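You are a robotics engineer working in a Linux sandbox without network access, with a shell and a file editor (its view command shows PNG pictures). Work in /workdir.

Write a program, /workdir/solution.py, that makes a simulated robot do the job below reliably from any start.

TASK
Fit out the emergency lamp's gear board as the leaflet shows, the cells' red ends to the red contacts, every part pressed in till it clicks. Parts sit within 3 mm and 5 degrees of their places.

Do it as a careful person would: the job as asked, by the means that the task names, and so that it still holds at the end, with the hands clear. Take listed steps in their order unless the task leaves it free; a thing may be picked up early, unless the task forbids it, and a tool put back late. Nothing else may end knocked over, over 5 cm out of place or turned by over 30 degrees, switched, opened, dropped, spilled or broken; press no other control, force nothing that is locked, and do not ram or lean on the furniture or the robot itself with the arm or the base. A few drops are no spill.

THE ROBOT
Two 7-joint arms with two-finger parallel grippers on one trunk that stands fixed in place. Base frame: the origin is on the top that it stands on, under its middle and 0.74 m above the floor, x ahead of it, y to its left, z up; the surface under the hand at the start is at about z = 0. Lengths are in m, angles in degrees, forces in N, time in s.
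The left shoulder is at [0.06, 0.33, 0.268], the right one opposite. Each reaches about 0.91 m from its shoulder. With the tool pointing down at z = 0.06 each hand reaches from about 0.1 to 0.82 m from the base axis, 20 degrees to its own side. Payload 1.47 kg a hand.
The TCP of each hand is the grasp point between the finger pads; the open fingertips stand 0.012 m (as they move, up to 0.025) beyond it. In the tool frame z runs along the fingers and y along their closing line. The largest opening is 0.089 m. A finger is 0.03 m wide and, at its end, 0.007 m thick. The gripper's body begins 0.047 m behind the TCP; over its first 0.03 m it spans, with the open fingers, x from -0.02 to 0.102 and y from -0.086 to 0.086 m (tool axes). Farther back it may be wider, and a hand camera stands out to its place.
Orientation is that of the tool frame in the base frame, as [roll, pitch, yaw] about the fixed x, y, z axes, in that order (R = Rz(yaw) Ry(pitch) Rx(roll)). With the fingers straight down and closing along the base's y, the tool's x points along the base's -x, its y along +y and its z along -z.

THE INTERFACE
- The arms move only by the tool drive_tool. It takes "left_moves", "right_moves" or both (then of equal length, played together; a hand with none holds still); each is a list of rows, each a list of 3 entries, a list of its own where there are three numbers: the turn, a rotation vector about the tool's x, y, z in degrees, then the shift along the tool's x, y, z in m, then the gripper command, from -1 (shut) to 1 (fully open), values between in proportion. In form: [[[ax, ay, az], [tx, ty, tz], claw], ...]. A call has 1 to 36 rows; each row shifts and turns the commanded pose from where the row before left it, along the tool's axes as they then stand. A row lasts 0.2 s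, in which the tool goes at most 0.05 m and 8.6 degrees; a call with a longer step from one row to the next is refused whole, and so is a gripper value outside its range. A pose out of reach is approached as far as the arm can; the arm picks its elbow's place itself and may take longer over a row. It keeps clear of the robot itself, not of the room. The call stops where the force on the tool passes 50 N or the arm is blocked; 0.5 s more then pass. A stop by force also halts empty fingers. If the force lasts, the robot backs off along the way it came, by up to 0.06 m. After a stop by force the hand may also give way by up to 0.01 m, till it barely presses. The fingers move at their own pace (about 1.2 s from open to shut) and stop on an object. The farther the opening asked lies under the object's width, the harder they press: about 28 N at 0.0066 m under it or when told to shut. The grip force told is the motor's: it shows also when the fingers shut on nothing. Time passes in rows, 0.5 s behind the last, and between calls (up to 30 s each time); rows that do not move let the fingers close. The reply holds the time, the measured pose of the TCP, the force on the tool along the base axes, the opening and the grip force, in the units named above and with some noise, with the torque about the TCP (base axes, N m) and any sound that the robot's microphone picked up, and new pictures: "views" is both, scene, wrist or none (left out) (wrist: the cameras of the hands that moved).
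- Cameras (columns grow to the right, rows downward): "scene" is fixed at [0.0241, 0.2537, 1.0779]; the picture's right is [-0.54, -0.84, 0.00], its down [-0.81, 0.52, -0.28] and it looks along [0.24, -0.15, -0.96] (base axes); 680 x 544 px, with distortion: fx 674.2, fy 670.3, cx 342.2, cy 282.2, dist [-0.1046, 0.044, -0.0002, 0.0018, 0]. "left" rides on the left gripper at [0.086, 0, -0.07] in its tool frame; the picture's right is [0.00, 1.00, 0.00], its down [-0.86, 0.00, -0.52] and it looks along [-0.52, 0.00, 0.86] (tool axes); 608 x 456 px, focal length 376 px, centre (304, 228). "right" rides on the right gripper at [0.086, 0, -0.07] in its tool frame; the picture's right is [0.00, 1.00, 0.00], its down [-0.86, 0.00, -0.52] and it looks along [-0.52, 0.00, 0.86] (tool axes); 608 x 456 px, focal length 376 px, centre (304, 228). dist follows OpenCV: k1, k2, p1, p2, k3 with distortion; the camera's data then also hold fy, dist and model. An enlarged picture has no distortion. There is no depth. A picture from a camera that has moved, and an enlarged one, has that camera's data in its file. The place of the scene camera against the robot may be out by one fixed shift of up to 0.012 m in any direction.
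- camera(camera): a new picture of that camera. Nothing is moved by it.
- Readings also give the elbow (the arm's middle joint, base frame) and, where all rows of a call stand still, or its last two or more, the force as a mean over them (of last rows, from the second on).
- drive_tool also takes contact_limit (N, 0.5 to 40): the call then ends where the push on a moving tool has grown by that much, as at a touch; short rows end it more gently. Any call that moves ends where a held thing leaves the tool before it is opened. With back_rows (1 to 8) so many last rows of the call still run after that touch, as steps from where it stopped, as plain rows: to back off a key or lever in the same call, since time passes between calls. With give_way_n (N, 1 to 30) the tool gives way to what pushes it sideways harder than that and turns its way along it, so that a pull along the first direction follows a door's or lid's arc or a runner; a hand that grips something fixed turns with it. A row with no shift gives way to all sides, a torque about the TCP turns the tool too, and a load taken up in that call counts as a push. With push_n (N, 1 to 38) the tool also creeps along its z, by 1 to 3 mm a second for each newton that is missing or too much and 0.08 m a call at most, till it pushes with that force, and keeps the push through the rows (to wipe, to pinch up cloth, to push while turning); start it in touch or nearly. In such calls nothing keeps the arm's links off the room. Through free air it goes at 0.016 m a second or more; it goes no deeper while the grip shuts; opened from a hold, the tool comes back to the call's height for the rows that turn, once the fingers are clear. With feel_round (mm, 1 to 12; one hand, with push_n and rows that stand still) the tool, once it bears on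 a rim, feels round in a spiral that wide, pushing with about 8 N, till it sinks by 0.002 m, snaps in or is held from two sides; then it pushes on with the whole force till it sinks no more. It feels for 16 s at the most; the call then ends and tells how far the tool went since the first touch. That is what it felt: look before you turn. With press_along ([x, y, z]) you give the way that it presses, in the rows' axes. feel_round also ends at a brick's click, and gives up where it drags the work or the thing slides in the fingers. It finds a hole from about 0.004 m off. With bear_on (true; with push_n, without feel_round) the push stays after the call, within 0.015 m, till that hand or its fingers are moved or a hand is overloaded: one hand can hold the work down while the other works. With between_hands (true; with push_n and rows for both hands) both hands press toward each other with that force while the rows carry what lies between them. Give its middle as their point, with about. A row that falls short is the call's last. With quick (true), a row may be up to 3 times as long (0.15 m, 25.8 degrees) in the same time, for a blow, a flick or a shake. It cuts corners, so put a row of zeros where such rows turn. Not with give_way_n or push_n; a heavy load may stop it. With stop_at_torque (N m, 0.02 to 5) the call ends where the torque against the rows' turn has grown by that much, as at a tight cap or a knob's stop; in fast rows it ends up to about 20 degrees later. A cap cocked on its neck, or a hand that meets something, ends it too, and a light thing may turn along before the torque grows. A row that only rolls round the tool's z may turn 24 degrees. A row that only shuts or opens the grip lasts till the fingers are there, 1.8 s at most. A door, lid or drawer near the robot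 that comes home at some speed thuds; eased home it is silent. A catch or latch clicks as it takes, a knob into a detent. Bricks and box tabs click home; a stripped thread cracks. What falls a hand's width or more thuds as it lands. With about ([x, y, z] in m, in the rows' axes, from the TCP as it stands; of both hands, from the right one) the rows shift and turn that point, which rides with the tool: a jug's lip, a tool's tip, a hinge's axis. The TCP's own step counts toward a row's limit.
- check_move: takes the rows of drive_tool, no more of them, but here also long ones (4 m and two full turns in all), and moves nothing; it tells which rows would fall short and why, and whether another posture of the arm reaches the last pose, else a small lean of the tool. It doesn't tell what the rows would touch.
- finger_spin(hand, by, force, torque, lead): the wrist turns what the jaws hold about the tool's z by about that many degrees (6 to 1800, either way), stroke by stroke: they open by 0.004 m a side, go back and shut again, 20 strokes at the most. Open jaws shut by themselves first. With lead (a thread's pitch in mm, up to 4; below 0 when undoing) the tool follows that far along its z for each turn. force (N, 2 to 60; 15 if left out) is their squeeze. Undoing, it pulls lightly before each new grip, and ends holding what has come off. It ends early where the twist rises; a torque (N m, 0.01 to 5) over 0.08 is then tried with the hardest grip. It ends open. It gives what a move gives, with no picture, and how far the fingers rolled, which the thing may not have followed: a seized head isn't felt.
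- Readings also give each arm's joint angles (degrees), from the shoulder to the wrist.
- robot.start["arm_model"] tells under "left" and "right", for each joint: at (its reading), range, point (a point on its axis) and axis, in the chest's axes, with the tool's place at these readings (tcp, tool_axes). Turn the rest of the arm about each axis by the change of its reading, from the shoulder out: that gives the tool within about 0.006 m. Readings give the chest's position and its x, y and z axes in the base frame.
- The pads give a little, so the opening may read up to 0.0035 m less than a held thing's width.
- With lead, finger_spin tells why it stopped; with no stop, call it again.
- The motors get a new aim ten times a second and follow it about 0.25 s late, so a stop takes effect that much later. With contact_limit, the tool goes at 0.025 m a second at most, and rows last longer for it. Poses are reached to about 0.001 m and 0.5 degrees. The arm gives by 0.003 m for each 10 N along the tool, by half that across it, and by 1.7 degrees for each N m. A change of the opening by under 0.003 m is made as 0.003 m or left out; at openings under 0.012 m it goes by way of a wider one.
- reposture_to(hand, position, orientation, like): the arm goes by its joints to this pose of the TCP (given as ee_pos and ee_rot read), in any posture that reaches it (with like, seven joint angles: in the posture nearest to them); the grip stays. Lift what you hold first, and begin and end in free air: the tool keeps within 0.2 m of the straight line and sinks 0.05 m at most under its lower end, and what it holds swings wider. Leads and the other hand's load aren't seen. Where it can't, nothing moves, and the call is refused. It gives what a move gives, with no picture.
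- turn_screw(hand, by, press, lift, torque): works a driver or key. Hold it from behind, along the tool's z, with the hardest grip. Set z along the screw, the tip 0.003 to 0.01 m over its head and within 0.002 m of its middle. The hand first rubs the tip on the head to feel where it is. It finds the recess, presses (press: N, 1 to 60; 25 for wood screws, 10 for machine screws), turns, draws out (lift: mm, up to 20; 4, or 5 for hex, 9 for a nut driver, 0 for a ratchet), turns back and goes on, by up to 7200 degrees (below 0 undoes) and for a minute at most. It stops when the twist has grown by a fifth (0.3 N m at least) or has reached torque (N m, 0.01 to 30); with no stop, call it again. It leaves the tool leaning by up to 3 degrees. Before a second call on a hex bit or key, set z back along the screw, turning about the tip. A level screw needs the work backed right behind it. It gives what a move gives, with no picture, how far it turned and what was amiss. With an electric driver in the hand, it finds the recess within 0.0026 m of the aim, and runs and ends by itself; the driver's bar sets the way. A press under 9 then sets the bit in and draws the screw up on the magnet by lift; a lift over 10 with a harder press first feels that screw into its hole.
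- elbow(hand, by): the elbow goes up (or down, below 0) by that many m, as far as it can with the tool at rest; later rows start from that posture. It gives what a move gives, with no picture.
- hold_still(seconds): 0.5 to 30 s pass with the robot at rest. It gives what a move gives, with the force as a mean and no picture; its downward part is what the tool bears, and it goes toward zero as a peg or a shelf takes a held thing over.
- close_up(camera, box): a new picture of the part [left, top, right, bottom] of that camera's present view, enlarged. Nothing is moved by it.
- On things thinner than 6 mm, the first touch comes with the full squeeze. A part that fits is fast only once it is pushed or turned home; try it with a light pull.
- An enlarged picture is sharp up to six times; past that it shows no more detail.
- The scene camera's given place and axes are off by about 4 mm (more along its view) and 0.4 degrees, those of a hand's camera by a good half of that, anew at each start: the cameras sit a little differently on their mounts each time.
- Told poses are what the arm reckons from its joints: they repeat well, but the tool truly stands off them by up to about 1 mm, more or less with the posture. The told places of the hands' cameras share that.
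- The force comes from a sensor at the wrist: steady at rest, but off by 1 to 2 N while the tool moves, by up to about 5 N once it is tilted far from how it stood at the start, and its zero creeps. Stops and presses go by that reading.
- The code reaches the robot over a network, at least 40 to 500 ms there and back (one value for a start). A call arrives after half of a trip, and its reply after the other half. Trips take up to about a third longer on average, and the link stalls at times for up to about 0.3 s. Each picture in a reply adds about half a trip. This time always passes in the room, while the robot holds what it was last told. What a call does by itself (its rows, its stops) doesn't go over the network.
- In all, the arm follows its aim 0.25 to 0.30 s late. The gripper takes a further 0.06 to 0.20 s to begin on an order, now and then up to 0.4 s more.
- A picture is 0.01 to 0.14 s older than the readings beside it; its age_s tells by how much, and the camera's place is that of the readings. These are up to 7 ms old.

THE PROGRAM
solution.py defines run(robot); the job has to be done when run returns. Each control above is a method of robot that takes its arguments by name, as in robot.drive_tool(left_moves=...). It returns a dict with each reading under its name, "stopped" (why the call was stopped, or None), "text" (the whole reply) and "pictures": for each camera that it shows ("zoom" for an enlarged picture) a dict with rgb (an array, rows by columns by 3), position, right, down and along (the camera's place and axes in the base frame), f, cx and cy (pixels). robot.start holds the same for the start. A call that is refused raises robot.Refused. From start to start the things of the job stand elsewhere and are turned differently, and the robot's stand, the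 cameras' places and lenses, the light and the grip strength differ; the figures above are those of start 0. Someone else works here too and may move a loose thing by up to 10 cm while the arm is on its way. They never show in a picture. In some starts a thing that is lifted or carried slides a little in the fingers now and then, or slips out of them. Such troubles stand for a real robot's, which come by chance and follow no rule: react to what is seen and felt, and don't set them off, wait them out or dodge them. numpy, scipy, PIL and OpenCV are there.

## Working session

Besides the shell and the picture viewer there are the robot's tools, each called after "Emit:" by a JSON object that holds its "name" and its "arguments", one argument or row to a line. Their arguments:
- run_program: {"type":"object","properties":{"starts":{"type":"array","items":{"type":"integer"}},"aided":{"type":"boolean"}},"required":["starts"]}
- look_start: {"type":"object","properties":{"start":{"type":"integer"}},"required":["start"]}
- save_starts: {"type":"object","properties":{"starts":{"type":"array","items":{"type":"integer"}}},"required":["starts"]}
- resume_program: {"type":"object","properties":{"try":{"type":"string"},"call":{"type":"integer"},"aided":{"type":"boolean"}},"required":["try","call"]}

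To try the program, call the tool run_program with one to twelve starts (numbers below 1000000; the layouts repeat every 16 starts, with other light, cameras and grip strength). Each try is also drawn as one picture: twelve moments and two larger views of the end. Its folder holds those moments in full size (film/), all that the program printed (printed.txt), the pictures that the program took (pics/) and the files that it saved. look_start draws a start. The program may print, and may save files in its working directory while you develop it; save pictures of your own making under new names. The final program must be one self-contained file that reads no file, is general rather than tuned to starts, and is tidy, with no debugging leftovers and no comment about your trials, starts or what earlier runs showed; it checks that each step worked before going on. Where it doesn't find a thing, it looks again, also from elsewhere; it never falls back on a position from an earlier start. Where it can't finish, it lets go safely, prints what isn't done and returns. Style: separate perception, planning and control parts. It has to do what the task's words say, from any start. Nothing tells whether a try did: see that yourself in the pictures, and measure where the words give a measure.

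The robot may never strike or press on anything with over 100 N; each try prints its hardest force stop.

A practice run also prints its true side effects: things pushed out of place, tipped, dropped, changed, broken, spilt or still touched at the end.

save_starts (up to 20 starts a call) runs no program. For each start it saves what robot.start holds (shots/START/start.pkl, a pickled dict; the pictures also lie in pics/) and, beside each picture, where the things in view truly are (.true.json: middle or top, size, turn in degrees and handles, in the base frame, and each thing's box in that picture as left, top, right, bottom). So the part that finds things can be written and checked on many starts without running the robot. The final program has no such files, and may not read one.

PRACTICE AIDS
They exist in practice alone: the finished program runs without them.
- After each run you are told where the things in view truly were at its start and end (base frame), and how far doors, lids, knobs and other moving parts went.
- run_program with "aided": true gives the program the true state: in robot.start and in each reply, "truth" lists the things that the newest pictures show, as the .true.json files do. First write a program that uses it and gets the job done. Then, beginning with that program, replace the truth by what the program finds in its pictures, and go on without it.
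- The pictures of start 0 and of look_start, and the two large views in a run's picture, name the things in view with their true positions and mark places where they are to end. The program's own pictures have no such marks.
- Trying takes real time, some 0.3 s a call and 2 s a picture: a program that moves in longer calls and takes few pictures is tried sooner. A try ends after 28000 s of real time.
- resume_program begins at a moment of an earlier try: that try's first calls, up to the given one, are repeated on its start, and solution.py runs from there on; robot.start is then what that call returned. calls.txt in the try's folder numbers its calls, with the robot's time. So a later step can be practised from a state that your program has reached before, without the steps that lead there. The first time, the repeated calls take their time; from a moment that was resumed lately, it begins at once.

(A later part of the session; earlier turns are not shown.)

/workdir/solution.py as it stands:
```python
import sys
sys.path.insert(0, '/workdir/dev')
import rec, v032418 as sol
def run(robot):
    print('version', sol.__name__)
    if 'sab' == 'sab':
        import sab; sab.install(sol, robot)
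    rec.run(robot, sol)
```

```bash
cd /workdir && ls && wc -l src/* && cat build.sh && cat src/10_geometry.py src/20_product.py
```

```text
build.sh
data
dev
mont.py
pics
runs
shots
solution.py
src
start0
   188 src/10_geometry.py
   187 src/20_product.py
   473 src/30_perception.py
   110 src/33_fallen.py
   206 src/35_bench.py
   140 src/40_robot.py
   401 src/45_planner.py
   200 src/50_control.py
   361 src/60_job.py
  2266 total
#!/bin/bash
# ./build.sh: dev/sol.py only; dev: recording wrapper as solution.py; final: stripped single file
cd /workdir; cat src/*.py > dev/sol.py
cat >> dev/sol.py <<'EOT'

NOTE = None
def note(*a): print("  ", len(NOTE.log) - 1 if NOTE else "", *a)
def diff(a, b): return (pose_step(inverse(a) @ b) / leeway(1, 1, 1, 1)).round(1)
EOT
if [ "$1" == "final" ]; then cat src/*.py | grep -v '^ *note(' > solution.py; fi
if [ "$1" == "dev" ] || [ "$1" == "sab" ]; then
V=dev/v$(date +%H%M%S).py; cp dev/sol.py $V
cat > solution.py <<EOT
import sys
sys.path.insert(0, '/workdir/dev')
import rec, $(basename $V .py) as sol
def run(robot):
    print('version', sol.__name__)
    if '$1' == 'sab':
        import sab; sab.install(sol, robot)
    rec.run(robot, sol)
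EOT
fi
"""Fits out the emergency lamp's gear board with two arms and their hand cameras.

The file has these parts: geometry helpers, the product as the leaflet shows it,
perception, planning, control, and the job that ties them together.
Lengths are in metres and angles in radians; a pose is a 4 x 4 matrix.
"""
import itertools
from dataclasses import dataclass, field, replace
from functools import lru_cache

import cv2
import numpy as np
from scipy import ndimage
from scipy.linalg import block_diag
from scipy.optimize import least_squares
from scipy.sparse.csgraph import dijkstra
from scipy.spatial import ConvexHull
from scipy.spatial.distance import cdist
from scipy.spatial.transform import Rotation

# =============================================================================
# Geometry
# =============================================================================

MM = 0.001
DEG = np.pi / 180


def shift(x=0.0, y=0.0, z=0.0):
    """A translation; the arguments may be arrays."""
    offset = np.stack(np.broadcast_arrays(x, y, z), -1)
    pose = np.tile(np.eye(4), offset.shape[:-1] + (1, 1))
    pose[..., :3, 3] = offset
    return pose


def turn(axis, angle):
    """A rotation about the axis "x", "y" or "z"; the angle may be an array."""
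    i, j = {"x": (1, 2), "y": (2, 0), "z": (0, 1)}[axis]
    pose = np.tile(np.eye(4), np.shape(angle) + (1, 1))
    pose[..., i, i] = pose[..., j, j] = np.cos(angle)
    pose[..., j, i] = np.sin(angle)
    pose[..., i, j] = -np.sin(angle)
    return pose


def make_pose(rotation, position):
    pose = shift(*position)
    pose[:3, :3] = rotation.as_matrix()
    return pose


def step_pose(step):
    """The pose for six numbers: a shift and a rotation vector."""
    return make_pose(Rotation.from_rotvec(step[3:]), step[:3])


def pose_step(pose):
    return np.r_[pose[:3, 3], Rotation.from_matrix(pose[:3, :3]).as_rotvec()]


def inverse(pose):
    return np.linalg.inv(pose)


def apply(pose, points):
    """Points moved by one pose, or by each of many."""
    points = np.asarray(points, float)
    if points.ndim == 1:
        return pose[..., :3, :3] @ points + pose[..., :3, 3]
    return points @ np.swapaxes(pose[..., :3, :3], -1, -2) + pose[..., None, :3, 3]


def place_of(pose):
    return pose[..., :3, 3]


def heading_of(pose):
    return np.arctan2(pose[1, 0], pose[0, 0])


def tilt_of(pose):
    return np.arccos(np.clip(pose[2, 2], -1, 1))


def squared(pose):
    """The pose, tipped by the least angle that makes one of its axes plumb."""
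    axis = np.abs(pose[2, :3]).argmax()
    tip, _ = Rotation.align_vectors([0, 0, 1], pose[:3, axis] * np.sign(pose[2, axis]))
    return make_pose(tip * Rotation.from_matrix(pose[:3, :3]), place_of(pose))


def gap_between(first, second):
    """Distance and angle between two poses."""
    step = pose_step(inverse(first) @ second)
    return norm(step[:3]), norm(step[3:])


def raised(pose, height):
    return shift(z=height) @ pose


def norm(vectors):
    return np.linalg.norm(vectors, axis=-1)


def unit(vectors):
    vectors = np.asarray(vectors, float)
    return vectors / (norm(vectors)[..., None] + 1e-12)


def wrap(angle):
    return (angle + np.pi) % (2 * np.pi) - np.pi


def circle(count):
    """So many angles, spread evenly round a full turn."""
    return np.arange(count) * 2 * np.pi / count


class Solid:
    """A convex piece in one colour; a print is a piece with next to no thickness."""

    def __init__(self, corners, colour=None):
        self.corners, self.colour = np.asarray(corners, float), colour
        self.hull = ConvexHull(self.corners)
        self.planes = np.unique(self.hull.equations.round(6), axis=0)
        self.thickness, self.breadth, _ = np.sort(np.ptp(self.corners, axis=0))
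        self.is_print = self.thickness < 0.2 * MM
        self.print_normal = np.eye(3)[np.ptp(self.corners, axis=0).argmin()] * self.is_print

    def moved(self, pose):
        return Solid(apply(pose, self.corners), self.colour)

    def distance(self, points):
        """Signed distance of points from the piece, taken a little short near its corners."""
        return (points @ self.planes[:, :3].T + self.planes[:, 3]).max(-1)

    def entry(self, eye, points, inset=0.0):
        """Where rays from the eye enter the piece, as a share of the way to each point; infinite if they miss."""
        slope = (points - eye) @ self.planes[:, :3].T + 1e-12
        crossing = -(self.planes[:, :3] @ eye + self.planes[:, 3] + inset) / slope
        enters, leaves = np.where(slope < 0, crossing, 0).max(-1), np.where(slope > 0, crossing, np.inf).min(-1)
        return np.where(enters < leaves, enters, np.inf)

    def edges(self, spacing):
        """Along all edges, rows of point, direction and the two faces' normals, each as long as its face is wide."""
        rows = []
        for face, neighbours in enumerate(self.hull.neighbors):
            for k, other in enumerate(neighbours):
                normals = self.hull.equations[[face, other], :3]
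                if face < other and normals[0] @ normals[1] < 0.9999:
                    start, end = self.corners[np.delete(self.hull.simplices[face], k)]
                    on_face = np.abs(normals @ (self.corners - start).T) < 1e-7
                    widths = (on_face * norm(np.cross(self.corners - start, unit(end - start)))).max(1)
                    count = int(round(norm(end - start) / spacing + 0.3))
                    rows += [[start + (end - start) * (i + 0.5) / count, unit(end - start), *normals * widths[:, None]]
                             for i in range(count)]
        return np.reshape(rows, (-1, 4, 3))

    def spots(self, spacing):
        """Rows of point and normal, spread evenly over the faces."""
        faces = self.corners[self.hull.simplices]
        area = np.cumsum(norm(np.cross(faces[:, 1] - faces[:, 0], faces[:, 2] - faces[:, 0])) / 2)
        chosen = np.searchsorted(area, np.arange(0.5, area[-1] / spacing ** 2) * spacing ** 2)
        shares = np.random.default_rng(0).dirichlet([1, 1, 1], len(chosen))
        return np.stack([np.einsum("nk,nki->ni", shares, faces[chosen]), self.hull.equations[chosen, :3]], 1)


def block(x, y, length, width, bottom, top, colour=None, bevel=0.0):
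    """A box, with its measures in millimetres."""
    half = np.array([length, width, top - bottom]) / 2 - bevel * (1 - np.eye(3))
    corners = (np.array(list(itertools.product((-1, 1), repeat=3)))[:, None] * half).reshape(-1, 3)
    return Solid(np.unique(corners + [x, y, (top + bottom) / 2], axis=0) * MM, colour)


def turned(x, y, profile, colour=None, facets=24):
    """An upright round piece with a profile of (height, diameter) pairs, in millimetres."""
    corners = [[x + d / 2 * np.cos(a), y + d / 2 * np.sin(a), z] for z, d in profile for a in circle(facets)]
    return Solid(np.array(corners) * MM, colour)


def capsule_balls(start, end, radius):
    """Rows of centre and radius that cover a capsule."""
    count = 1 + int(np.ceil(norm(np.subtract(end, start)) / radius))
    return np.c_[np.linspace(start, end, count), np.full(count, radius)]


# =============================================================================
# The product: the parts, the board, and the leaflet's steps
# =============================================================================

COLOURS = {
    "purple": (135, 80, 180), "red": (205, 45, 40), "orange": (230, 120, 40), "yellow": (225, 180, 35),
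    "blue": (40, 85, 175), "mint": (95, 190, 110), "green": (35, 100, 50),
    "white": (200, 198, 185), "grey": (160, 160, 152), "black": (40, 40, 42),
}
# How far a drop in brightness, besides a change of tint, tells that a piece of this colour ends.
DARKENING = {"white": 0.06, "grey": 0.4, "black": -0.15}
TRAY_COLOUR = "blue"

# Measures of the product, in millimetres.
PRINT, TRAY_FLOOR, BOARD_TOP, POST_TOP = 0.05, 4.0, 11.0, 33.8
CELLS_X, CELL_ROWS, POSTS_Y, BUTTON_X = -75, (31, -31, 0), (-55, 55), 97

UPRIGHT, ON_SIDE, ON_END, UPSIDE_DOWN = np.eye(4), turn("x", np.pi / 2), turn("y", np.pi / 2), turn("x", np.pi)


class Shape:
    """A rigid thing made of convex pieces, with samples of its edges and its coloured faces."""

    def __init__(self, solids, spacing=1.5 * MM):
        self.solids = solids
        self.bodies = [solid for solid in solids if not solid.is_print]
        self.corners = np.vstack([solid.corners for solid in self.bodies])
        self.size = np.ptp(self.corners, axis=0)
        self.radius = norm(self.corners).max()

        edges = [solid.edges(spacing) for solid in solids]
        self.edges = np.vstack(edges)
        self.edge_outward = unit(unit(self.edges[:, 2:]).sum(1))
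        self.edge_owner = np.repeat(np.arange(len(solids)), [len(rows) for rows in edges])
        self.edge_colours = np.array([solid.colour for solid in solids])[self.edge_owner]
        self.edge_breadths = np.array([solid.breadth for solid in solids])[self.edge_owner]
        self.edge_print_normals = np.array([solid.print_normal for solid in solids])[self.edge_owner]
        self.edge_shades = unit([COLOURS[colour] for colour in self.edge_colours])
        self.edge_darkenings = np.array([DARKENING.get(colour, 0.0) for colour in self.edge_colours])

        spots = [self._open_spots(solid, 2 * spacing) for solid in solids]
        self.spots, self.spot_area = np.vstack(spots), (2 * spacing) ** 2
        self.spot_colours = np.repeat([solid.colour for solid in solids], [len(rows) for rows in spots])

    def _open_spots(self, solid, spacing):
        """Spots of a piece that no other piece covers; fine print has none."""
        spots = solid.spots(spacing)
        if solid.is_print and solid.breadth < 6 * MM:
            return spots[:0]
        for other in self.solids:
            if other is not solid:
                spots = spots[other.distance(spots[:, 0] + 1.1 * MM * solid.is_print * spots[:, 1]) > 0.7 * MM]
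        return spots

    def distance(self, points):
        return np.min([solid.distance(points) for solid in self.bodies], 0)


@dataclass(eq=False)
class Kind:
    """A sort of part. Its frame lies in its middle, with z up as it sits on the board."""
    name: str
    shape: Shape
    seeds: tuple                     # the colours by which it is first noticed
    rests: tuple = (UPRIGHT, ON_SIDE, ON_END, UPSIDE_DOWN)
    alike: np.ndarray = field(default_factory=lambda: turn("z", circle(2)))  # turns that leave it looking the same
    round_about: int = None          # the axis of a round part
    floor: float = 0.0               # the height of what it usually lies on
    grip_height: float = 10 * MM     # of the fingertips over its bottom
    lead_in: float = 6 * MM          # how high over its seat it may first meet the board
    guided_from: float = 2.8 * MM    # from this height down it can only go home
    let_go_at: float = 0.0           # how high over its seat the fingers have to leave it
    is_board: bool = False


def plug_in(name, size, colour, prints, seeds, foot_colour=None):
    """A body on a narrower plug foot; the prints are given with the top at height zero."""
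    length, width, height = size
    body = block(0, 0, length, width, 6 - height / 2, height / 2, colour, bevel=0.55)
    foot = block(0, 0, length - 4, width - 4, -height / 2, 6.5 - height / 2, foot_colour or colour, bevel=0.5)
    prints = [solid.moved(shift(z=height / 2 * MM)) for solid in prints]
    return Kind(name, Shape([body, foot] + prints), seeds, floor=TRAY_FLOOR * MM)


def disc(x, z, diameter, colour):
    return turned(x, 0, [(z - PRINT, diameter), (z + PRINT, diameter)], colour, facets=12)


def fuse(name, length, colour):
    ends = [block(side * (length / 2 - 5), 0, 3.1, 4.1, 0, PRINT, "grey") for side in (-1, 1)]
    return plug_in(name, (length, 14, 23), colour, ends + [block(0, 0, length - 13, 1.2, 0, PRINT, "grey")], (colour,))


def terminal_block(name, poles):
    places = (np.arange(poles) - (poles - 1) / 2) * 7.5
    screws = [disc(x, 0, 5.4, "grey") for x in places]
    holes = [block(x, side * 8, 4, 2 * PRINT, -11.4, -6.4, "black") for x in places for side in (-1, 1)]
    return plug_in(f"{name} terminal block", (7.5 * poles + 1.5, 16, 22), "mint", screws + holes, ("mint",))


CELL = Kind("cell",
            Shape([turned(0, 0, [(-32.6, 17), (-32, 18.3), (21, 18.3)], "purple").moved(ON_END),
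                   turned(0, 0, [(21, 18.3), (31, 18.3), (31.7, 16.8)], "red").moved(ON_END)]),
            ("purple", "red"), rests=(UPRIGHT,), alike=UPRIGHT[None], round_about=0,
            grip_height=5.5 * MM, lead_in=14 * MM, guided_from=8.5 * MM, let_go_at=5.5 * MM)
CLAMP_BAR = Kind("clamp bar",
                 Shape([block(0, 0, 128, 16, -4.5, 4.5, "orange")]
                       + [disc(x, z, 7.1, "black") for x in POSTS_Y for z in (-4.5, 4.5)], spacing=2 * MM),
                 ("orange",), rests=(UPRIGHT, ON_SIDE), grip_height=2.5 * MM, lead_in=9.5 * MM, guided_from=5 * MM)
CHARGER = plug_in("charger module", (52, 24, 30), "black",
                  [block(x, 0, 1.8, 18.1, 0, PRINT, "grey") for x in range(-20, 21, 4)], ("grey",))
RELAY = plug_in("relay", (20, 17, 30), "blue", [block(0, 0, 11.2, 8.2, 0, PRINT, "grey")],
                ("grey", "blue"), foot_colour="black")
MAINS_FUSE, BATTERY_FUSE = fuse("mains fuse", 32, "red"), fuse("battery fuse", 22, "yellow")
BUTTON_CAP = Kind("button cap",
                  Shape([turned(0, 0, [(-7, 16), (5.3, 16), (6.8, 13)], "white"), disc(0, -7, 7, "black")]),
                  ("white",), rests=(UPRIGHT, ON_SIDE, UPSIDE_DOWN), alike=turn("z", circle(12)), round_about=2,
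                  grip_height=3 * MM, lead_in=8 * MM, guided_from=4.5 * MM)
NARROW_BLOCK, MEDIUM_BLOCK, WIDE_BLOCK = terminal_block("narrow", 2), terminal_block("medium", 3), terminal_block("wide", 4)


@dataclass(eq=False)
class Seat:
    """A part's place in the board's frame, whose x runs from the cells toward the test button."""
    kind: Kind
    x: float
    y: float
    bottom: float = BOARD_TOP
    heading: float = 0.0
    socket: str = None

    @property
    def pose(self):
        height = self.bottom * MM + self.kind.shape.size[2] / 2
        return shift(self.x * MM, self.y * MM, height) @ turn("z", self.heading)


# The leaflet's steps in their order. A cell's red end is its +x end, and so it meets the red contact.
SEATS = [Seat(CELL, CELLS_X, y, bottom=15) for y in CELL_ROWS] + [
    Seat(CLAMP_BAR, CELLS_X, 0, bottom=POST_TOP, heading=np.pi / 2),
    Seat(CHARGER, 12, 43, socket="white"),
    Seat(RELAY, 66, 43, socket="white"),
    Seat(RELAY, 102, 43, socket="white"),
    Seat(MAINS_FUSE, 0, 0, socket="red"),
    Seat(BATTERY_FUSE, 50, 0, socket="yellow"),
    Seat(BUTTON_CAP, BUTTON_X, 0, bottom=17),
    Seat(MEDIUM_BLOCK, 2, -43, socket="white"),
    Seat(WIDE_BLOCK, 51, -43, socket="white"),
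    Seat(NARROW_BLOCK, 97, -43, socket="white"),
]


def board_solids():
    """The bare board: plate, circuit board, sockets, cell contacts and clips, posts, and the button."""
    solids = [block(0, 0, 244, 136, 1.2, 9.4, "white", bevel=1), block(0, 0, 236, 128, 9.4, BOARD_TOP, "green")]
    for seat in SEATS:
        if seat.socket:
            length, width = seat.kind.shape.size[:2] / MM + 3
            solids.append(block(seat.x, seat.y, length, width, BOARD_TOP, 17.1, seat.socket))
    for y in CELL_ROWS:
        solids += [block(CELLS_X + side * 35.4, y, 3.7, 12, BOARD_TOP, 29, colour)
                   for side, colour in ((1, "red"), (-1, "black"))]
        for x in (CELLS_X - 20, CELLS_X + 20):
            solids.append(block(x, y, 5.9, 24.6, BOARD_TOP, 15.2, "black"))
            solids += [block(x, y + side * 10.9, 5.9, 2.8, 15.2, 24.2, "black") for side in (-1, 1)]
    for y in POSTS_Y:
        solids.append(turned(CELLS_X, y, [(BOARD_TOP, 11.2), (POST_TOP, 11.2)], "white", facets=16))
        solids.append(turned(CELLS_X, y, [(POST_TOP, 6.3), (41.7, 6.3), (42.9, 3.9)], "white", facets=12))
    solids.append(block(BUTTON_X, 0, 11.8, 11.8, BOARD_TOP, 16.8, "black"))
    solids.append(turned(BUTTON_X, 0, [(16.8, 6.2), (24, 6.2), (25, 4.2)], "white", facets=12))
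    return solids


@lru_cache(maxsize=2)
def board_after(steps):
    """The board with the parts of so many steps on it."""
    parts = [solid.moved(seat.pose) for seat in SEATS[:steps] for solid in seat.kind.shape.solids]
    return Kind("gear board", Shape(board_solids() + parts, spacing=2.5 * MM), ("yellow",), rests=(UPRIGHT,),
                is_board=True)


# The leaflet leans back on its prop; its frame lies at the middle of its front edge.
LEAFLET_HALF_WIDTH, LEAFLET_SLOPE = 0.21, unit([0.13, 0, 0.265])
LEAFLET = Solid([[x, side * LEAFLET_HALF_WIDTH, z]
                 for x, z in ((0, 0), (0.193, 0), (0.193, 0.265), (0.13, 0.265)) for side in (-1, 1)])
```

```bash
cd /workdir && cat src/30_perception.py
```

```text
# =============================================================================
# Perception: pictures, fitting shapes to them, and finding things
# =============================================================================

CAMERA_MOUNT = shift(0.086, 0.0, -0.07) @ turn("y", -31.1 * DEG) @ turn("z", 90 * DEG)
TABLE_TINT = np.array([0.495, 1.0, 0.77])
LEAST_TRUST = 0.4


def filled_patches(mask, least):
    """The convex outlines of the mask's patches that have at least so many pixels."""
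    filled = np.zeros(mask.shape, np.uint8)
    for contour in cv2.findContours(mask.astype(np.uint8), cv2.RETR_EXTERNAL, cv2.CHAIN_APPROX_SIMPLE)[0]:
        if cv2.contourArea(contour) > least:
            cv2.fillConvexPoly(filled, cv2.convexHull(contour), 1)
    return filled > 0


def large_patches(mask, least):
    _, labels, stats, _ = cv2.connectedComponentsWithStats(mask.astype(np.uint8), connectivity=4)
    return mask & (stats[:, cv2.CC_STAT_AREA] > least)[labels]


class WhiteBalance:
    """Takes a camera's colour cast out, going by the table's green."""

    def __init__(self):
        self.tints, self.gains = np.empty((0, 3)), np.ones(3, np.float32)

    def take_in(self, rgb):
        pixels = cv2.blur(rgb, (5, 5))[::8, ::8].reshape(-1, 3) + 0.5
        tints = pixels / pixels[:, 1:2]
        table = (pixels[:, 1] > 30) & (np.abs(tints - TABLE_TINT) < [0.22, 1, 0.17]).all(1)
        self.tints = np.r_[self.tints, tints[table]][:50000]
        if len(self.tints) > 200:
            self.gains = (TABLE_TINT / np.median(self.tints, 0)).astype(np.float32) ** 0.8


def colour_masks(image):
    """For each named colour, the pixels that may show it. The tray throws blue light on what stands in it."""
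    hue, saturation, value = np.moveaxis(cv2.cvtColor(image / 255, cv2.COLOR_RGB2HSV), -1, 0)

    def tinted(low, high, least):
        return ((hue - low) % 360 < high - low) & (saturation > least) & (value > 0.06)

    green, blue = tinted(100, 195, 0.22), tinted(195, 242, 0.35)
    tray, neutral = filled_patches(blue, 4000), saturation < 0.27
    table_level, tray_level = (np.median(value[mask] if mask.any() else value) for mask in (green & ~tray, blue))
    level = np.where(tray, 0.5 * tray_level, table_level)
    return {
        "purple": tinted(243, 305, 0.22), "red": tinted(-50, 15, 0.38), "orange": tinted(15, 35, 0.28),
        "yellow": tinted(35, 64, 0.3), "green": green, "blue": blue,
        "mint": tinted(100, 140, 0.25) & (value > 1.1 * level) | (green & tray),
        "white": neutral & (value > 1.15 * level), "grey": neutral & (value > 0.3 * level),
        "black": neutral | (value < np.where(tray, 1.1, 0.65) * level),
    }


class View:
    """A hand camera's picture, the pose of the tool as it was taken, and which pixels are free to sight."""

    def __init__(self, picture, tcp, mount, gains):
        axes = np.transpose([picture[axis] for axis in ("right", "down", "along")])
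        self.tool = make_pose(Rotation.from_matrix(axes @ CAMERA_MOUNT[:3, :3].T), tcp)
        self.remount(mount)
        self.focal, self.centre = picture["f"], np.array([picture["cx"], picture["cy"]]) - 0.5
        self.image = cv2.GaussianBlur(picture["rgb"].astype(np.float32), (0, 0), 0.7) * gains
        self.masks = colour_masks(self.image)
        self.free = np.ones(self.image.shape[:2], bool)

    def remount(self, mount):
        self.pose = self.tool @ mount
        self.eye = place_of(self.pose)

    def depth(self, points):
        return (points - self.eye) @ self.pose[:3, 2]

    def project(self, points):
        local = (points - self.eye) @ self.pose[:3, :3]
        return self.centre + self.focal * local[..., :2] / np.maximum(local[..., 2:], 0.005)

    def on_level(self, pixels, height):
        """Where the rays of these pixels meet a level plane."""
        rays = (pixels - self.centre) / self.focal @ self.pose[:3, :2].T + self.pose[:3, 2]
        return self.eye + rays * ((height - self.eye[2]) / np.minimum(rays[..., 2], -0.01))[..., None]

    def read(self, mask, pixels):
        """The mask's value at the pixels; outside the picture it is zero."""
        limit = np.array(mask.shape[::-1]) - 1
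        inside = ((pixels > 1) & (pixels < limit - 1)).all(-1)
        index = np.rint(np.clip(pixels, 0, limit)).astype(int)
        return mask[index[..., 1], index[..., 0]] * inside

    def shows(self, points):
        return self.read(self.free, self.project(points))

    def share_shown(self, thing):
        """The share of the thing that lies in the free part of the picture."""
        return self.shows(apply(thing.pose, thing.kind.shape.spots[:, 0])).mean()

    def outline(self, solids, pose, margin=2):
        """The pixels that the solids cover."""
        mask = np.zeros(self.free.shape, np.uint8)
        for solid in solids:
            corners = apply(pose, solid.corners)
            if self.depth(corners).min() > 0.005:
                cv2.fillConvexPoly(mask, cv2.convexHull(np.rint(self.project(corners)).astype(np.int32)), 1)
        return cv2.dilate(mask, np.ones((2 * margin + 1,) * 2, np.uint8)) > 0

    def block_where(self, hidden):
        """Blocks the pixels whose point just over the table is hidden, as the given function tells."""
        height, width = self.free.shape
        grid = np.stack(np.meshgrid(np.arange(1.5, width, 4), np.arange(1.5, height, 4)), -1)
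        mask = hidden(self.eye, self.on_level(grid, 0.015).reshape(-1, 3)).reshape(grid.shape[:2])
        self.free &= cv2.resize(mask.astype(np.uint8), (width, height), interpolation=cv2.INTER_NEAREST) == 0


@dataclass(eq=False)
class Thing:
    """Something of a known kind at a pose; trust tells how well pictures bore it out, from 0 to 1."""
    kind: Kind
    pose: np.ndarray
    trust: float = 0.0

    @property
    def place(self):
        return place_of(self.pose)

    @property
    def corners(self):
        return apply(self.pose, self.kind.shape.corners)

    @property
    def is_perched(self):
        """Whether it lies on the board or on other things, not flat on the table or in the tray."""
        return self.corners[:, 2].min() > 8 * MM or np.abs(levelled(self)[2, :3]).max() < np.cos(10 * DEG)

    def distance(self, points):
        return self.kind.shape.distance(apply(inverse(self.pose), points))

    def overlaps(self, other):
        return min(self.distance(other.place), other.distance(self.place)) < 3 * MM


def levelled(thing):
    """A round part that lies on its side, rolled so that one of its axes is level."""
    axis = thing.kind.round_about
    if axis is None or abs(thing.pose[2, axis]) > 0.7:
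        return thing.pose
    return thing.pose @ turn("xyz"[axis], np.arctan2(-thing.pose[2, (axis + 1) % 3], thing.pose[2, (axis + 2) % 3]))


def upright_over(goal, thing):
    """The goal, turned so that the thing gets there with the least turning."""
    kind = thing.kind
    if kind.round_about is None:
        return min(goal @ kind.alike, key=lambda pose: gap_between(pose, thing.pose)[1])
    least, _ = Rotation.align_vectors(goal[:3, kind.round_about], thing.pose[:3, kind.round_about])
    return make_pose(least * Rotation.from_matrix(thing.pose[:3, :3]), place_of(goal))


def on_silhouette(edges, eye):
    """Which edge samples lie between a face turned to the eye and one turned away."""
    sight = eye[..., None, :] - edges[:, 0]
    return ((sight * edges[:, 2]).sum(-1) > 0) != ((sight * edges[:, 3]).sum(-1) > 0)


def visible_edges(view, shape, pose, others):
    """Indices of the shape's edge samples that should show as a change of colour."""
    eye = apply(inverse(pose), view.eye)
    points = apply(pose, shape.edges[:, 0])
    broad = shape.edge_breadths > 2.5 * view.depth(points) / view.focal
    normals = shape.edge_print_normals
    edge_on = np.abs((unit(eye - shape.edges[:, 0]) * normals).sum(-1)) < 0.2 * norm(normals)
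    index = np.flatnonzero(on_silhouette(shape.edges, eye) & view.shows(points) & broad & ~edge_on)
    beside = shape.edges[index, 0] + 0.25 * MM * shape.edge_outward[index]
    entries = np.array([solid.entry(eye, beside) for solid in shape.solids])
    entries[shape.edge_owner[index], np.arange(len(index))] = np.inf
    behind = np.array([solid.colour for solid in shape.solids])[entries.argmin(0)]
    lead = (1 - entries.min(0)) * norm(beside - eye)
    index = index[np.isinf(lead) | ((lead < 1.5 * MM) & (behind != shape.edge_colours[index]))]
    for other in others:
        into = inverse(other.pose)
        eye, ends = apply(into, view.eye), apply(into, points[index])
        in_line = norm(np.cross(eye, unit(ends - eye))) < other.kind.shape.radius + 1 * MM
        if in_line.any():
            entries = np.array([solid.entry(eye, ends, inset=-0.7 * MM) for solid in other.kind.shape.bodies])
            index = index[entries.min(0) > 1]
    return index


def find_edges(view, shape, pose, index, reach):
    """Searches across each edge sample, so many metres either way, for where its piece's colour ends.

    Gives the points, the outward directions in the picture, the pixels found and which of them are sound.
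    """
    edges = shape.edges[index]
    points = apply(pose, edges[:, 0])
    pixels = view.project(points)
    along = unit(view.project(apply(pose, edges[:, 0] + 1e-4 * edges[:, 1])) - pixels)
    outward = view.project(apply(pose, edges[:, 0] + 1e-4 * shape.edge_outward[index])) - pixels
    across = along[:, ::-1] * [-1, 1]
    across *= np.sign((across * outward).sum(-1))[:, None]

    span = max(reach * view.focal / np.median(view.depth(points)), 2.0)
    offsets = np.arange(-np.ceil(span) - 1.5, np.ceil(span) + 1.6, 0.5)
    line = pixels[:, None] + offsets[:, None] * across[:, None]
    profile = sum(cv2.remap(view.image, (line + side * along[:, None]).astype(np.float32), None, cv2.INTER_LINEAR,
                            borderMode=cv2.BORDER_REPLICATE) for side in (-1, 0, 1)) / 3

    shade, darkening = shape.edge_shades[index, None], shape.edge_darkenings[index, None]
    brightness = (profile * shade).sum(-1)
    level = 130 * norm(profile - brightness[..., None] * shade) / (norm(profile) + 35) - darkening * brightness

    rise = ndimage.maximum_filter1d(level[:, 3:] - level[:, :-3], 5)[:, 1:-1]
    offsets = (offsets[3:] + offsets[:-3])[1:-1] / 2
    change = norm(profile[:, 3:] - profile[:, :-3])
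    peaks = (change[:, 1:-1] >= change[:, 2:]) & (change[:, 1:-1] >= change[:, :-2])
    blends_in = shape.edge_colours[index, None] == TRAY_COLOUR
    rise = peaks * (rise + change[:, 1:-1] * np.where(blends_in, 0.7, 0.1 * (rise > 0)))
    rows, best = np.arange(len(index)), np.argmax(rise * np.exp(-0.5 * (offsets / (0.8 * span)) ** 2), 1)
    before, peak, after = (change[rows, best + k] for k in range(3))
    fine = np.clip(0.25 * (before - after) / np.minimum(before - 2 * peak + after, -1e-6), -0.5, 0.5)
    found = pixels + (offsets[best] + fine)[:, None] * across
    return points, across, found, (rise[rows, best] > 4) & view.read(view.free, found)


def edge_misfit(view, shape, pose, index, reach):
    """For each edge sample: how far off the picture's edge lies, the doubt in that, and its rate of change.

    The rate is with the pose, and with the swelling that glare and blur give to prints and to bodies.
    """
    points, across, found, sound = find_edges(view, shape, pose, index, reach)
    pixel = view.depth(points) / view.focal
    misfit = np.where(sound, ((found - view.project(points)) * across).sum(-1) * pixel, np.inf)
    sideways = across @ view.pose[:3, :2].T
    normal = sideways - (((points - view.eye) * sideways).sum(-1) / view.depth(points))[:, None] * view.pose[:3, 2]
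    faces = shape.edges[index, 2:]
    sight = unit(apply(inverse(pose), view.eye) - shape.edges[index, 0])
    sliver = ((faces * sight[:, None]).sum(-1) * (norm(faces) > 2.5 * MM)).max(1).clip(min=0)
    doubt = np.hypot(0.4 * pixel, 0.12 * MM) + 0.6 * sliver * (sliver < 1 * MM + 2 * pixel)
    printed = shape.edge_print_normals[index].any(1)
    return misfit, doubt, np.c_[normal, np.cross(points - place_of(pose), normal), printed, ~printed]


def agreement(view, thing, others=()):
    """The share of the thing's edges that the picture bears out; its long sides can't make up for its ends."""
    shape = thing.kind.shape
    index = visible_edges(view, shape, thing.pose, others)
    if len(index) < 10:
        return 0.0
    misfit, doubt, _ = edge_misfit(view, shape, thing.pose, index, 1 * MM)
    borne_out = np.abs(misfit) < 3 * doubt
    counted = np.where(~borne_out & (shape.edge_colours[index] == TRAY_COLOUR), 0.5, 1.0)
    crosswise = np.abs(shape.edges[index, 1, 0]) < 0.7
    at_ends = (borne_out[crosswise].sum() + 2) / (counted[crosswise].sum() + 2)
    return min(borne_out.sum() / max(counted.sum(), 20), 0.15 + 1.4 * at_ends)


def fit(views, thing, leeway, reach, others=(), axes=np.eye(3)):
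    """The thing with its pose fitted to the edges in the views.

    Leeway is the doubt in the given pose, along and about the axes; reach is how far edges are sought at first.
    """
    shape, pose, frame = thing.kind.shape, thing.pose.copy(), block_diag(axes, axes, np.eye(2))
    leeway = np.r_[leeway, 0.1 * MM, 0.06 * MM]
    for stage, span in enumerate(np.geomspace(reach, 0.7 * MM, 7)):
        if stage % 3 == 0:
            seen = [(view, visible_edges(view, shape, pose, others)) for view in views]
        rows = [edge_misfit(view, shape, pose, index, span) for view, index in seen if len(index)]
        if not rows:
            break
        misfit, doubt, rate = (np.concatenate(column) for column in zip(*rows))
        misfit, doubt, rate = (column[np.isfinite(misfit)] for column in (misfit, doubt, rate @ frame))
        drift = np.r_[place_of(pose) - thing.place,
                      Rotation.from_matrix(pose[:3, :3] @ thing.pose[:3, :3].T).as_rotvec(), 0, 0] @ frame
        step = np.zeros(8)
        for _ in range(4):
            scale = np.maximum(doubt, 0.25 * span)
            weight = 1 / (scale ** 2 + (misfit - rate @ step) ** 2) / 8
            hold = 1 / (np.square(leeway) + (drift + step) ** 2 / 6)
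            step = np.linalg.solve(rate.T * weight @ rate + np.diag(hold), rate.T * weight @ misfit - hold * drift)
        step = frame @ step
        pose = make_pose(Rotation.from_rotvec(step[3:6]) * Rotation.from_matrix(pose[:3, :3]), place_of(pose) + step[:3])
    fitted = Thing(thing.kind, pose)
    fitted.trust = agreement(views[-1], fitted, others)
    return fitted


def leeway(sideways, upward, tilt, spin):
    return np.array([sideways * MM, sideways * MM, upward * MM, tilt * DEG, tilt * DEG, spin * DEG])


def resting_leeway(kind):
    """The doubt in a rough pose; a cell may lie aslant on the rack's pegs."""
    return leeway(5, 0.3, 0.3, 10) if kind.is_board else leeway(5, 3, 6 if kind is CELL else 2, 10)


def calibrated_mount(views, board):
    """The camera's true place on the tool, from views of the board from several sides."""
    board = replace(board, pose=shift(*board.place[:2]) @ turn("z", heading_of(board.pose)))
    in_camera = [inverse(view.pose) @ fit([view], board, leeway(4, 4, 1, 1), 4 * MM).pose for view in views]

    def errors(values):
        mount = CAMERA_MOUNT @ step_pose(values[:6])
        into_board = inverse(board.pose @ step_pose(values[6:]))
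        misses = [pose_step(into_board @ view.tool @ mount @ seen) / leeway(0.4, 0.5, 0.15, 0.1)
                  for view, seen in zip(views, in_camera)]
        return np.concatenate(misses + [values / np.r_[leeway(2.5, 2.5, 0.3, 0.3), leeway(20, 0.2, 0.1, 10)]])

    return CAMERA_MOUNT @ step_pose(least_squares(errors, np.zeros(12), x_scale=MM, loss="soft_l1").x[:6])


def slid_along(thing):
    """Poses that have the thing farther along its length, where its sides would fit as well."""
    steps = np.arange(4 * MM, thing.kind.shape.size[0] / 4 + 2 * MM, 4 * MM)
    return list(thing.pose @ shift(np.r_[-steps, steps]))


def refit(view, thing, doubt, others=(), other_poses=(), axes=np.eye(3)):
    """The thing fitted from its pose or, if the view hardly bears that out, from the best of some others."""
    seen = fit([view], thing, doubt, 2.5 * MM, others, axes)
    note("refit", round(seen.trust, 2), diff(thing.pose, seen.pose))
    if seen.trust < 0.85:
        rivals = [fit([view], replace(thing, pose=pose), 2.5 * doubt, 2.5 * MM, others, axes)
                  for pose in [*other_poses, *slid_along(thing)]]
        rival = max(rivals, key=lambda rival: rival.trust)
        note("rival", round(rival.trust, 2), diff(thing.pose, rival.pose))
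        if rival.trust > max(seen.trust + 0.12, 0.5):
            return rival
    return seen


def part_in(view, thing, others):
    """A part whose pose is nearly known, as a close view shows it."""
    return refit(view, thing, leeway(1, 0.7, 1.5, 2), others)


def load_in(view, load):
    """The held part, in the tool frame, as the view shows it; it may have slid or swung between the pads."""
    pads = view.tool @ shift(z=20 * MM)
    slid = [pads @ shift(along * MM, 0, down * MM) @ turn("y", pitch * DEG) @ shift(z=-20 * MM) @ load.pose
            for along, down, pitch in itertools.product((-4, 0, 4), (0, 4, 8), (-12, 0, 12))]
    doubt = np.array([0.6 * MM, 0.4 * MM, 0.6 * MM, 0.5 * DEG, 2 * DEG, 0.5 * DEG])
    seen = refit(view, replace(load, pose=view.tool @ load.pose), doubt, other_poses=slid, axes=view.tool[:3, :3])
    return replace(seen, pose=inverse(view.tool) @ seen.pose) if seen.trust > 0.5 else load


def between_pads(seen, planned):
    """A part's pose in the tool frame once the pads have centred and squared it."""
    pitch = Rotation.from_matrix(seen[:3, :3] @ planned[:3, :3].T).as_rotvec()[1]
    pose = turn("y", pitch) @ planned
    pose[:3, 3] = seen[0, 3], 0.0, seen[2, 3]
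    return pose


def facing_areas(view, spots, poses):
    """For each pose and spot, the cosine under which the view sees it; zero if turned away."""
    sight = unit(apply(inverse(poses), view.eye)[:, None] - spots[:, 0])
    return np.maximum((sight * spots[:, 1]).sum(-1), 0)


def colour_match(view, kind, poses, masks):
    """For each pose: how far the picture has the kind's colours inside its outline, and others round it."""
    shape = kind.shape
    every = max(len(shape.spots) // 800, 1)
    spots, colours = shape.spots[::every], shape.spot_colours[::every]
    pixels = view.project(apply(poses, spots[:, 0]))
    facing = facing_areas(view, spots, poses)
    areas = facing * view.read(view.free, pixels)
    score, total = 0.0, 1e-9
    for colour in set(colours) & set(masks):
        own = colours == colour
        area = areas[:, own].sum(1) + 1e-9
        score += (areas[:, own] * view.read(masks[colour], pixels[:, own])).sum(1) / np.sqrt(area)
        total += np.sqrt(area)
    score *= np.minimum(areas.sum(1) / facing.sum(1) / 0.6, 1) / total
    body = shape.solids[0].colour
    if body in (TRAY_COLOUR, "black") or kind.is_board:
        return score
    index = np.flatnonzero(shape.edge_owner == 0)[::3]
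    edges = shape.edges[index]
    ring = view.project(apply(poses, edges[:, 0] + 3 * MM * shape.edge_outward[index]))
    counted = on_silhouette(edges, apply(inverse(poses), view.eye)) & view.read(view.free, ring)
    return score * (1 - (counted & view.read(masks[body], ring)).sum(1) / np.maximum(counted.sum(1), 1))


def guess_poses(view, kind, rest, colour, centre, area):
    """Poses at all headings that put the kind's patch of this colour on a blob of about its size."""
    shape = kind.shape
    count, floor = 72 if kind.is_board else 24, kind.floor
    poses = turn("z", circle(count)) @ rest
    poses[:, :3, 3] = view.on_level(centre, floor + shape.size[2] / 2)
    poses[:, 2, 3] = floor - apply(rest, shape.corners)[:, 2].min() * (not kind.is_board)
    black_tops = (shape.spot_colours == "black") & (shape.spots[:, 1] @ rest[2, :3] > 0.9)
    spots = shape.spots[(shape.spot_colours == colour) | (black_tops & (colour == "grey"))]
    facing = facing_areas(view, spots, poses) + 1e-9
    middle = (apply(poses, spots[:, 0]) * facing[..., None]).sum(1) / facing.sum(1)[:, None]
    poses[:, :3, 3] += view.on_level(np.tile(centre, (count, 1)), middle[:, 2]) - middle
    ratio = area * (view.depth(middle) / view.focal) ** 2 / (facing.sum(1) * shape.spot_area)
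    return poses[(ratio > 0.35) & (ratio < 3.5)]


def best_guess(view, kind, poses, masks):
    """The pose that matches the colours best, improved by a short random search."""
    random = np.random.default_rng(0)
    scores = colour_match(view, kind, poses, masks)
    for spread in (1.0, 0.6, 0.3):
        if scores.max() < 0.3:
            break
        best = poses[scores.argmax()]
        x, y, spin = random.normal(size=(3, 40)) * spread * [[4 * MM], [4 * MM], [min(3 * MM / kind.shape.radius, 0.15)]]
        poses = shift(best[0, 3] + x, best[1, 3] + y) @ turn("z", spin) @ shift(-best[0, 3], -best[1, 3]) @ best
        poses[0] = best
        scores = colour_match(view, kind, poses, masks)
    return poses[scores.argmax()], scores.max()


def blobs(mask):
    """Middle and area of each patch in a mask."""
    closed = cv2.morphologyEx(mask.astype(np.uint8), cv2.MORPH_CLOSE, np.ones((3, 3), np.uint8))
    _, _, stats, centres = cv2.connectedComponentsWithStats(closed)
    return [(centre, area) for centre, area in zip(centres[1:], stats[1:, cv2.CC_STAT_AREA]) if area >= 20]


def judged(view, thing, masks, others):
    """A thing fitted from a rough pose, with its trust lowered by as much as its colours fail to show."""
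    kind = thing.kind
    seen = fit([view], thing, resting_leeway(kind), 3 * MM, others)
    if kind in (CELL, CLAMP_BAR) and 0.15 < seen.trust < 0.8:
        rivals = [fit([view], Thing(kind, pose), resting_leeway(kind), 3 * MM, others) for pose in slid_along(seen)]
        seen = max([seen] + rivals, key=lambda rival: rival.trust)
    return replace(seen, trust=seen.trust * colour_match(view, kind, seen.pose[None], masks)[0])


def explain_blob(view, kind, rest, colour, centre, area, masks, others):
    """The ways in which a thing of this kind, resting in this way, accounts for a blob."""
    poses = guess_poses(view, kind, rest, colour, centre, area)
    pose, match = best_guess(view, kind, poses, masks) if len(poses) else (None, 0)
    if match < 0.5:
        return []
    nearly_square = kind.round_about is None and kind.shape.size[0] < 1.3 * kind.shape.size[1]
    poses = [pose, pose @ turn("z", np.pi / 2)] if nearly_square else [pose]
    return [judged(view, Thing(kind, pose), masks, others) for pose in poses]


def detect(view, kinds, others=(), expected=(), wanted=lambda place: True, tipped=()):
    """The things of these kinds in a view, apart from the others that are known to be there.

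    Expected things are tried where they were last seen. The tipped kinds are also sought on their sides.
    """
    unexplained, found = view.free.copy(), []
    for other in others:
        unexplained &= ~view.outline(other.kind.shape.solids[2 * other.kind.is_board:], other.pose)
    candidates = [judged(view, thing, view.masks, others) for thing in expected]
    while kinds:
        masks = {colour: mask & unexplained for colour, mask in view.masks.items()}
        seeds = {colour: blobs(masks[colour]) for kind in kinds for colour in kind.seeds}
        for kind in kinds:
            for rest, colour in itertools.product(kind.rests if kind in tipped else kind.rests[:1], kind.seeds):
                for centre, area in seeds[colour]:
                    if wanted(view.on_level(centre, 0.015)):
                        candidates += explain_blob(view, kind, rest, colour, centre, area, masks, others)
        known = len(found)
        for thing in sorted(candidates, key=lambda thing: -thing.trust):
            if thing.trust > LEAST_TRUST and not any(thing.overlaps(other) for other in found):
                found.append(thing)
                unexplained &= ~view.outline(thing.kind.shape.solids, thing.pose)
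        # Cells that touch make one blob, so what is left of it is tried again.
        kinds, candidates = {thing.kind for thing in found[known:]} & {CELL}, []
    return found
```

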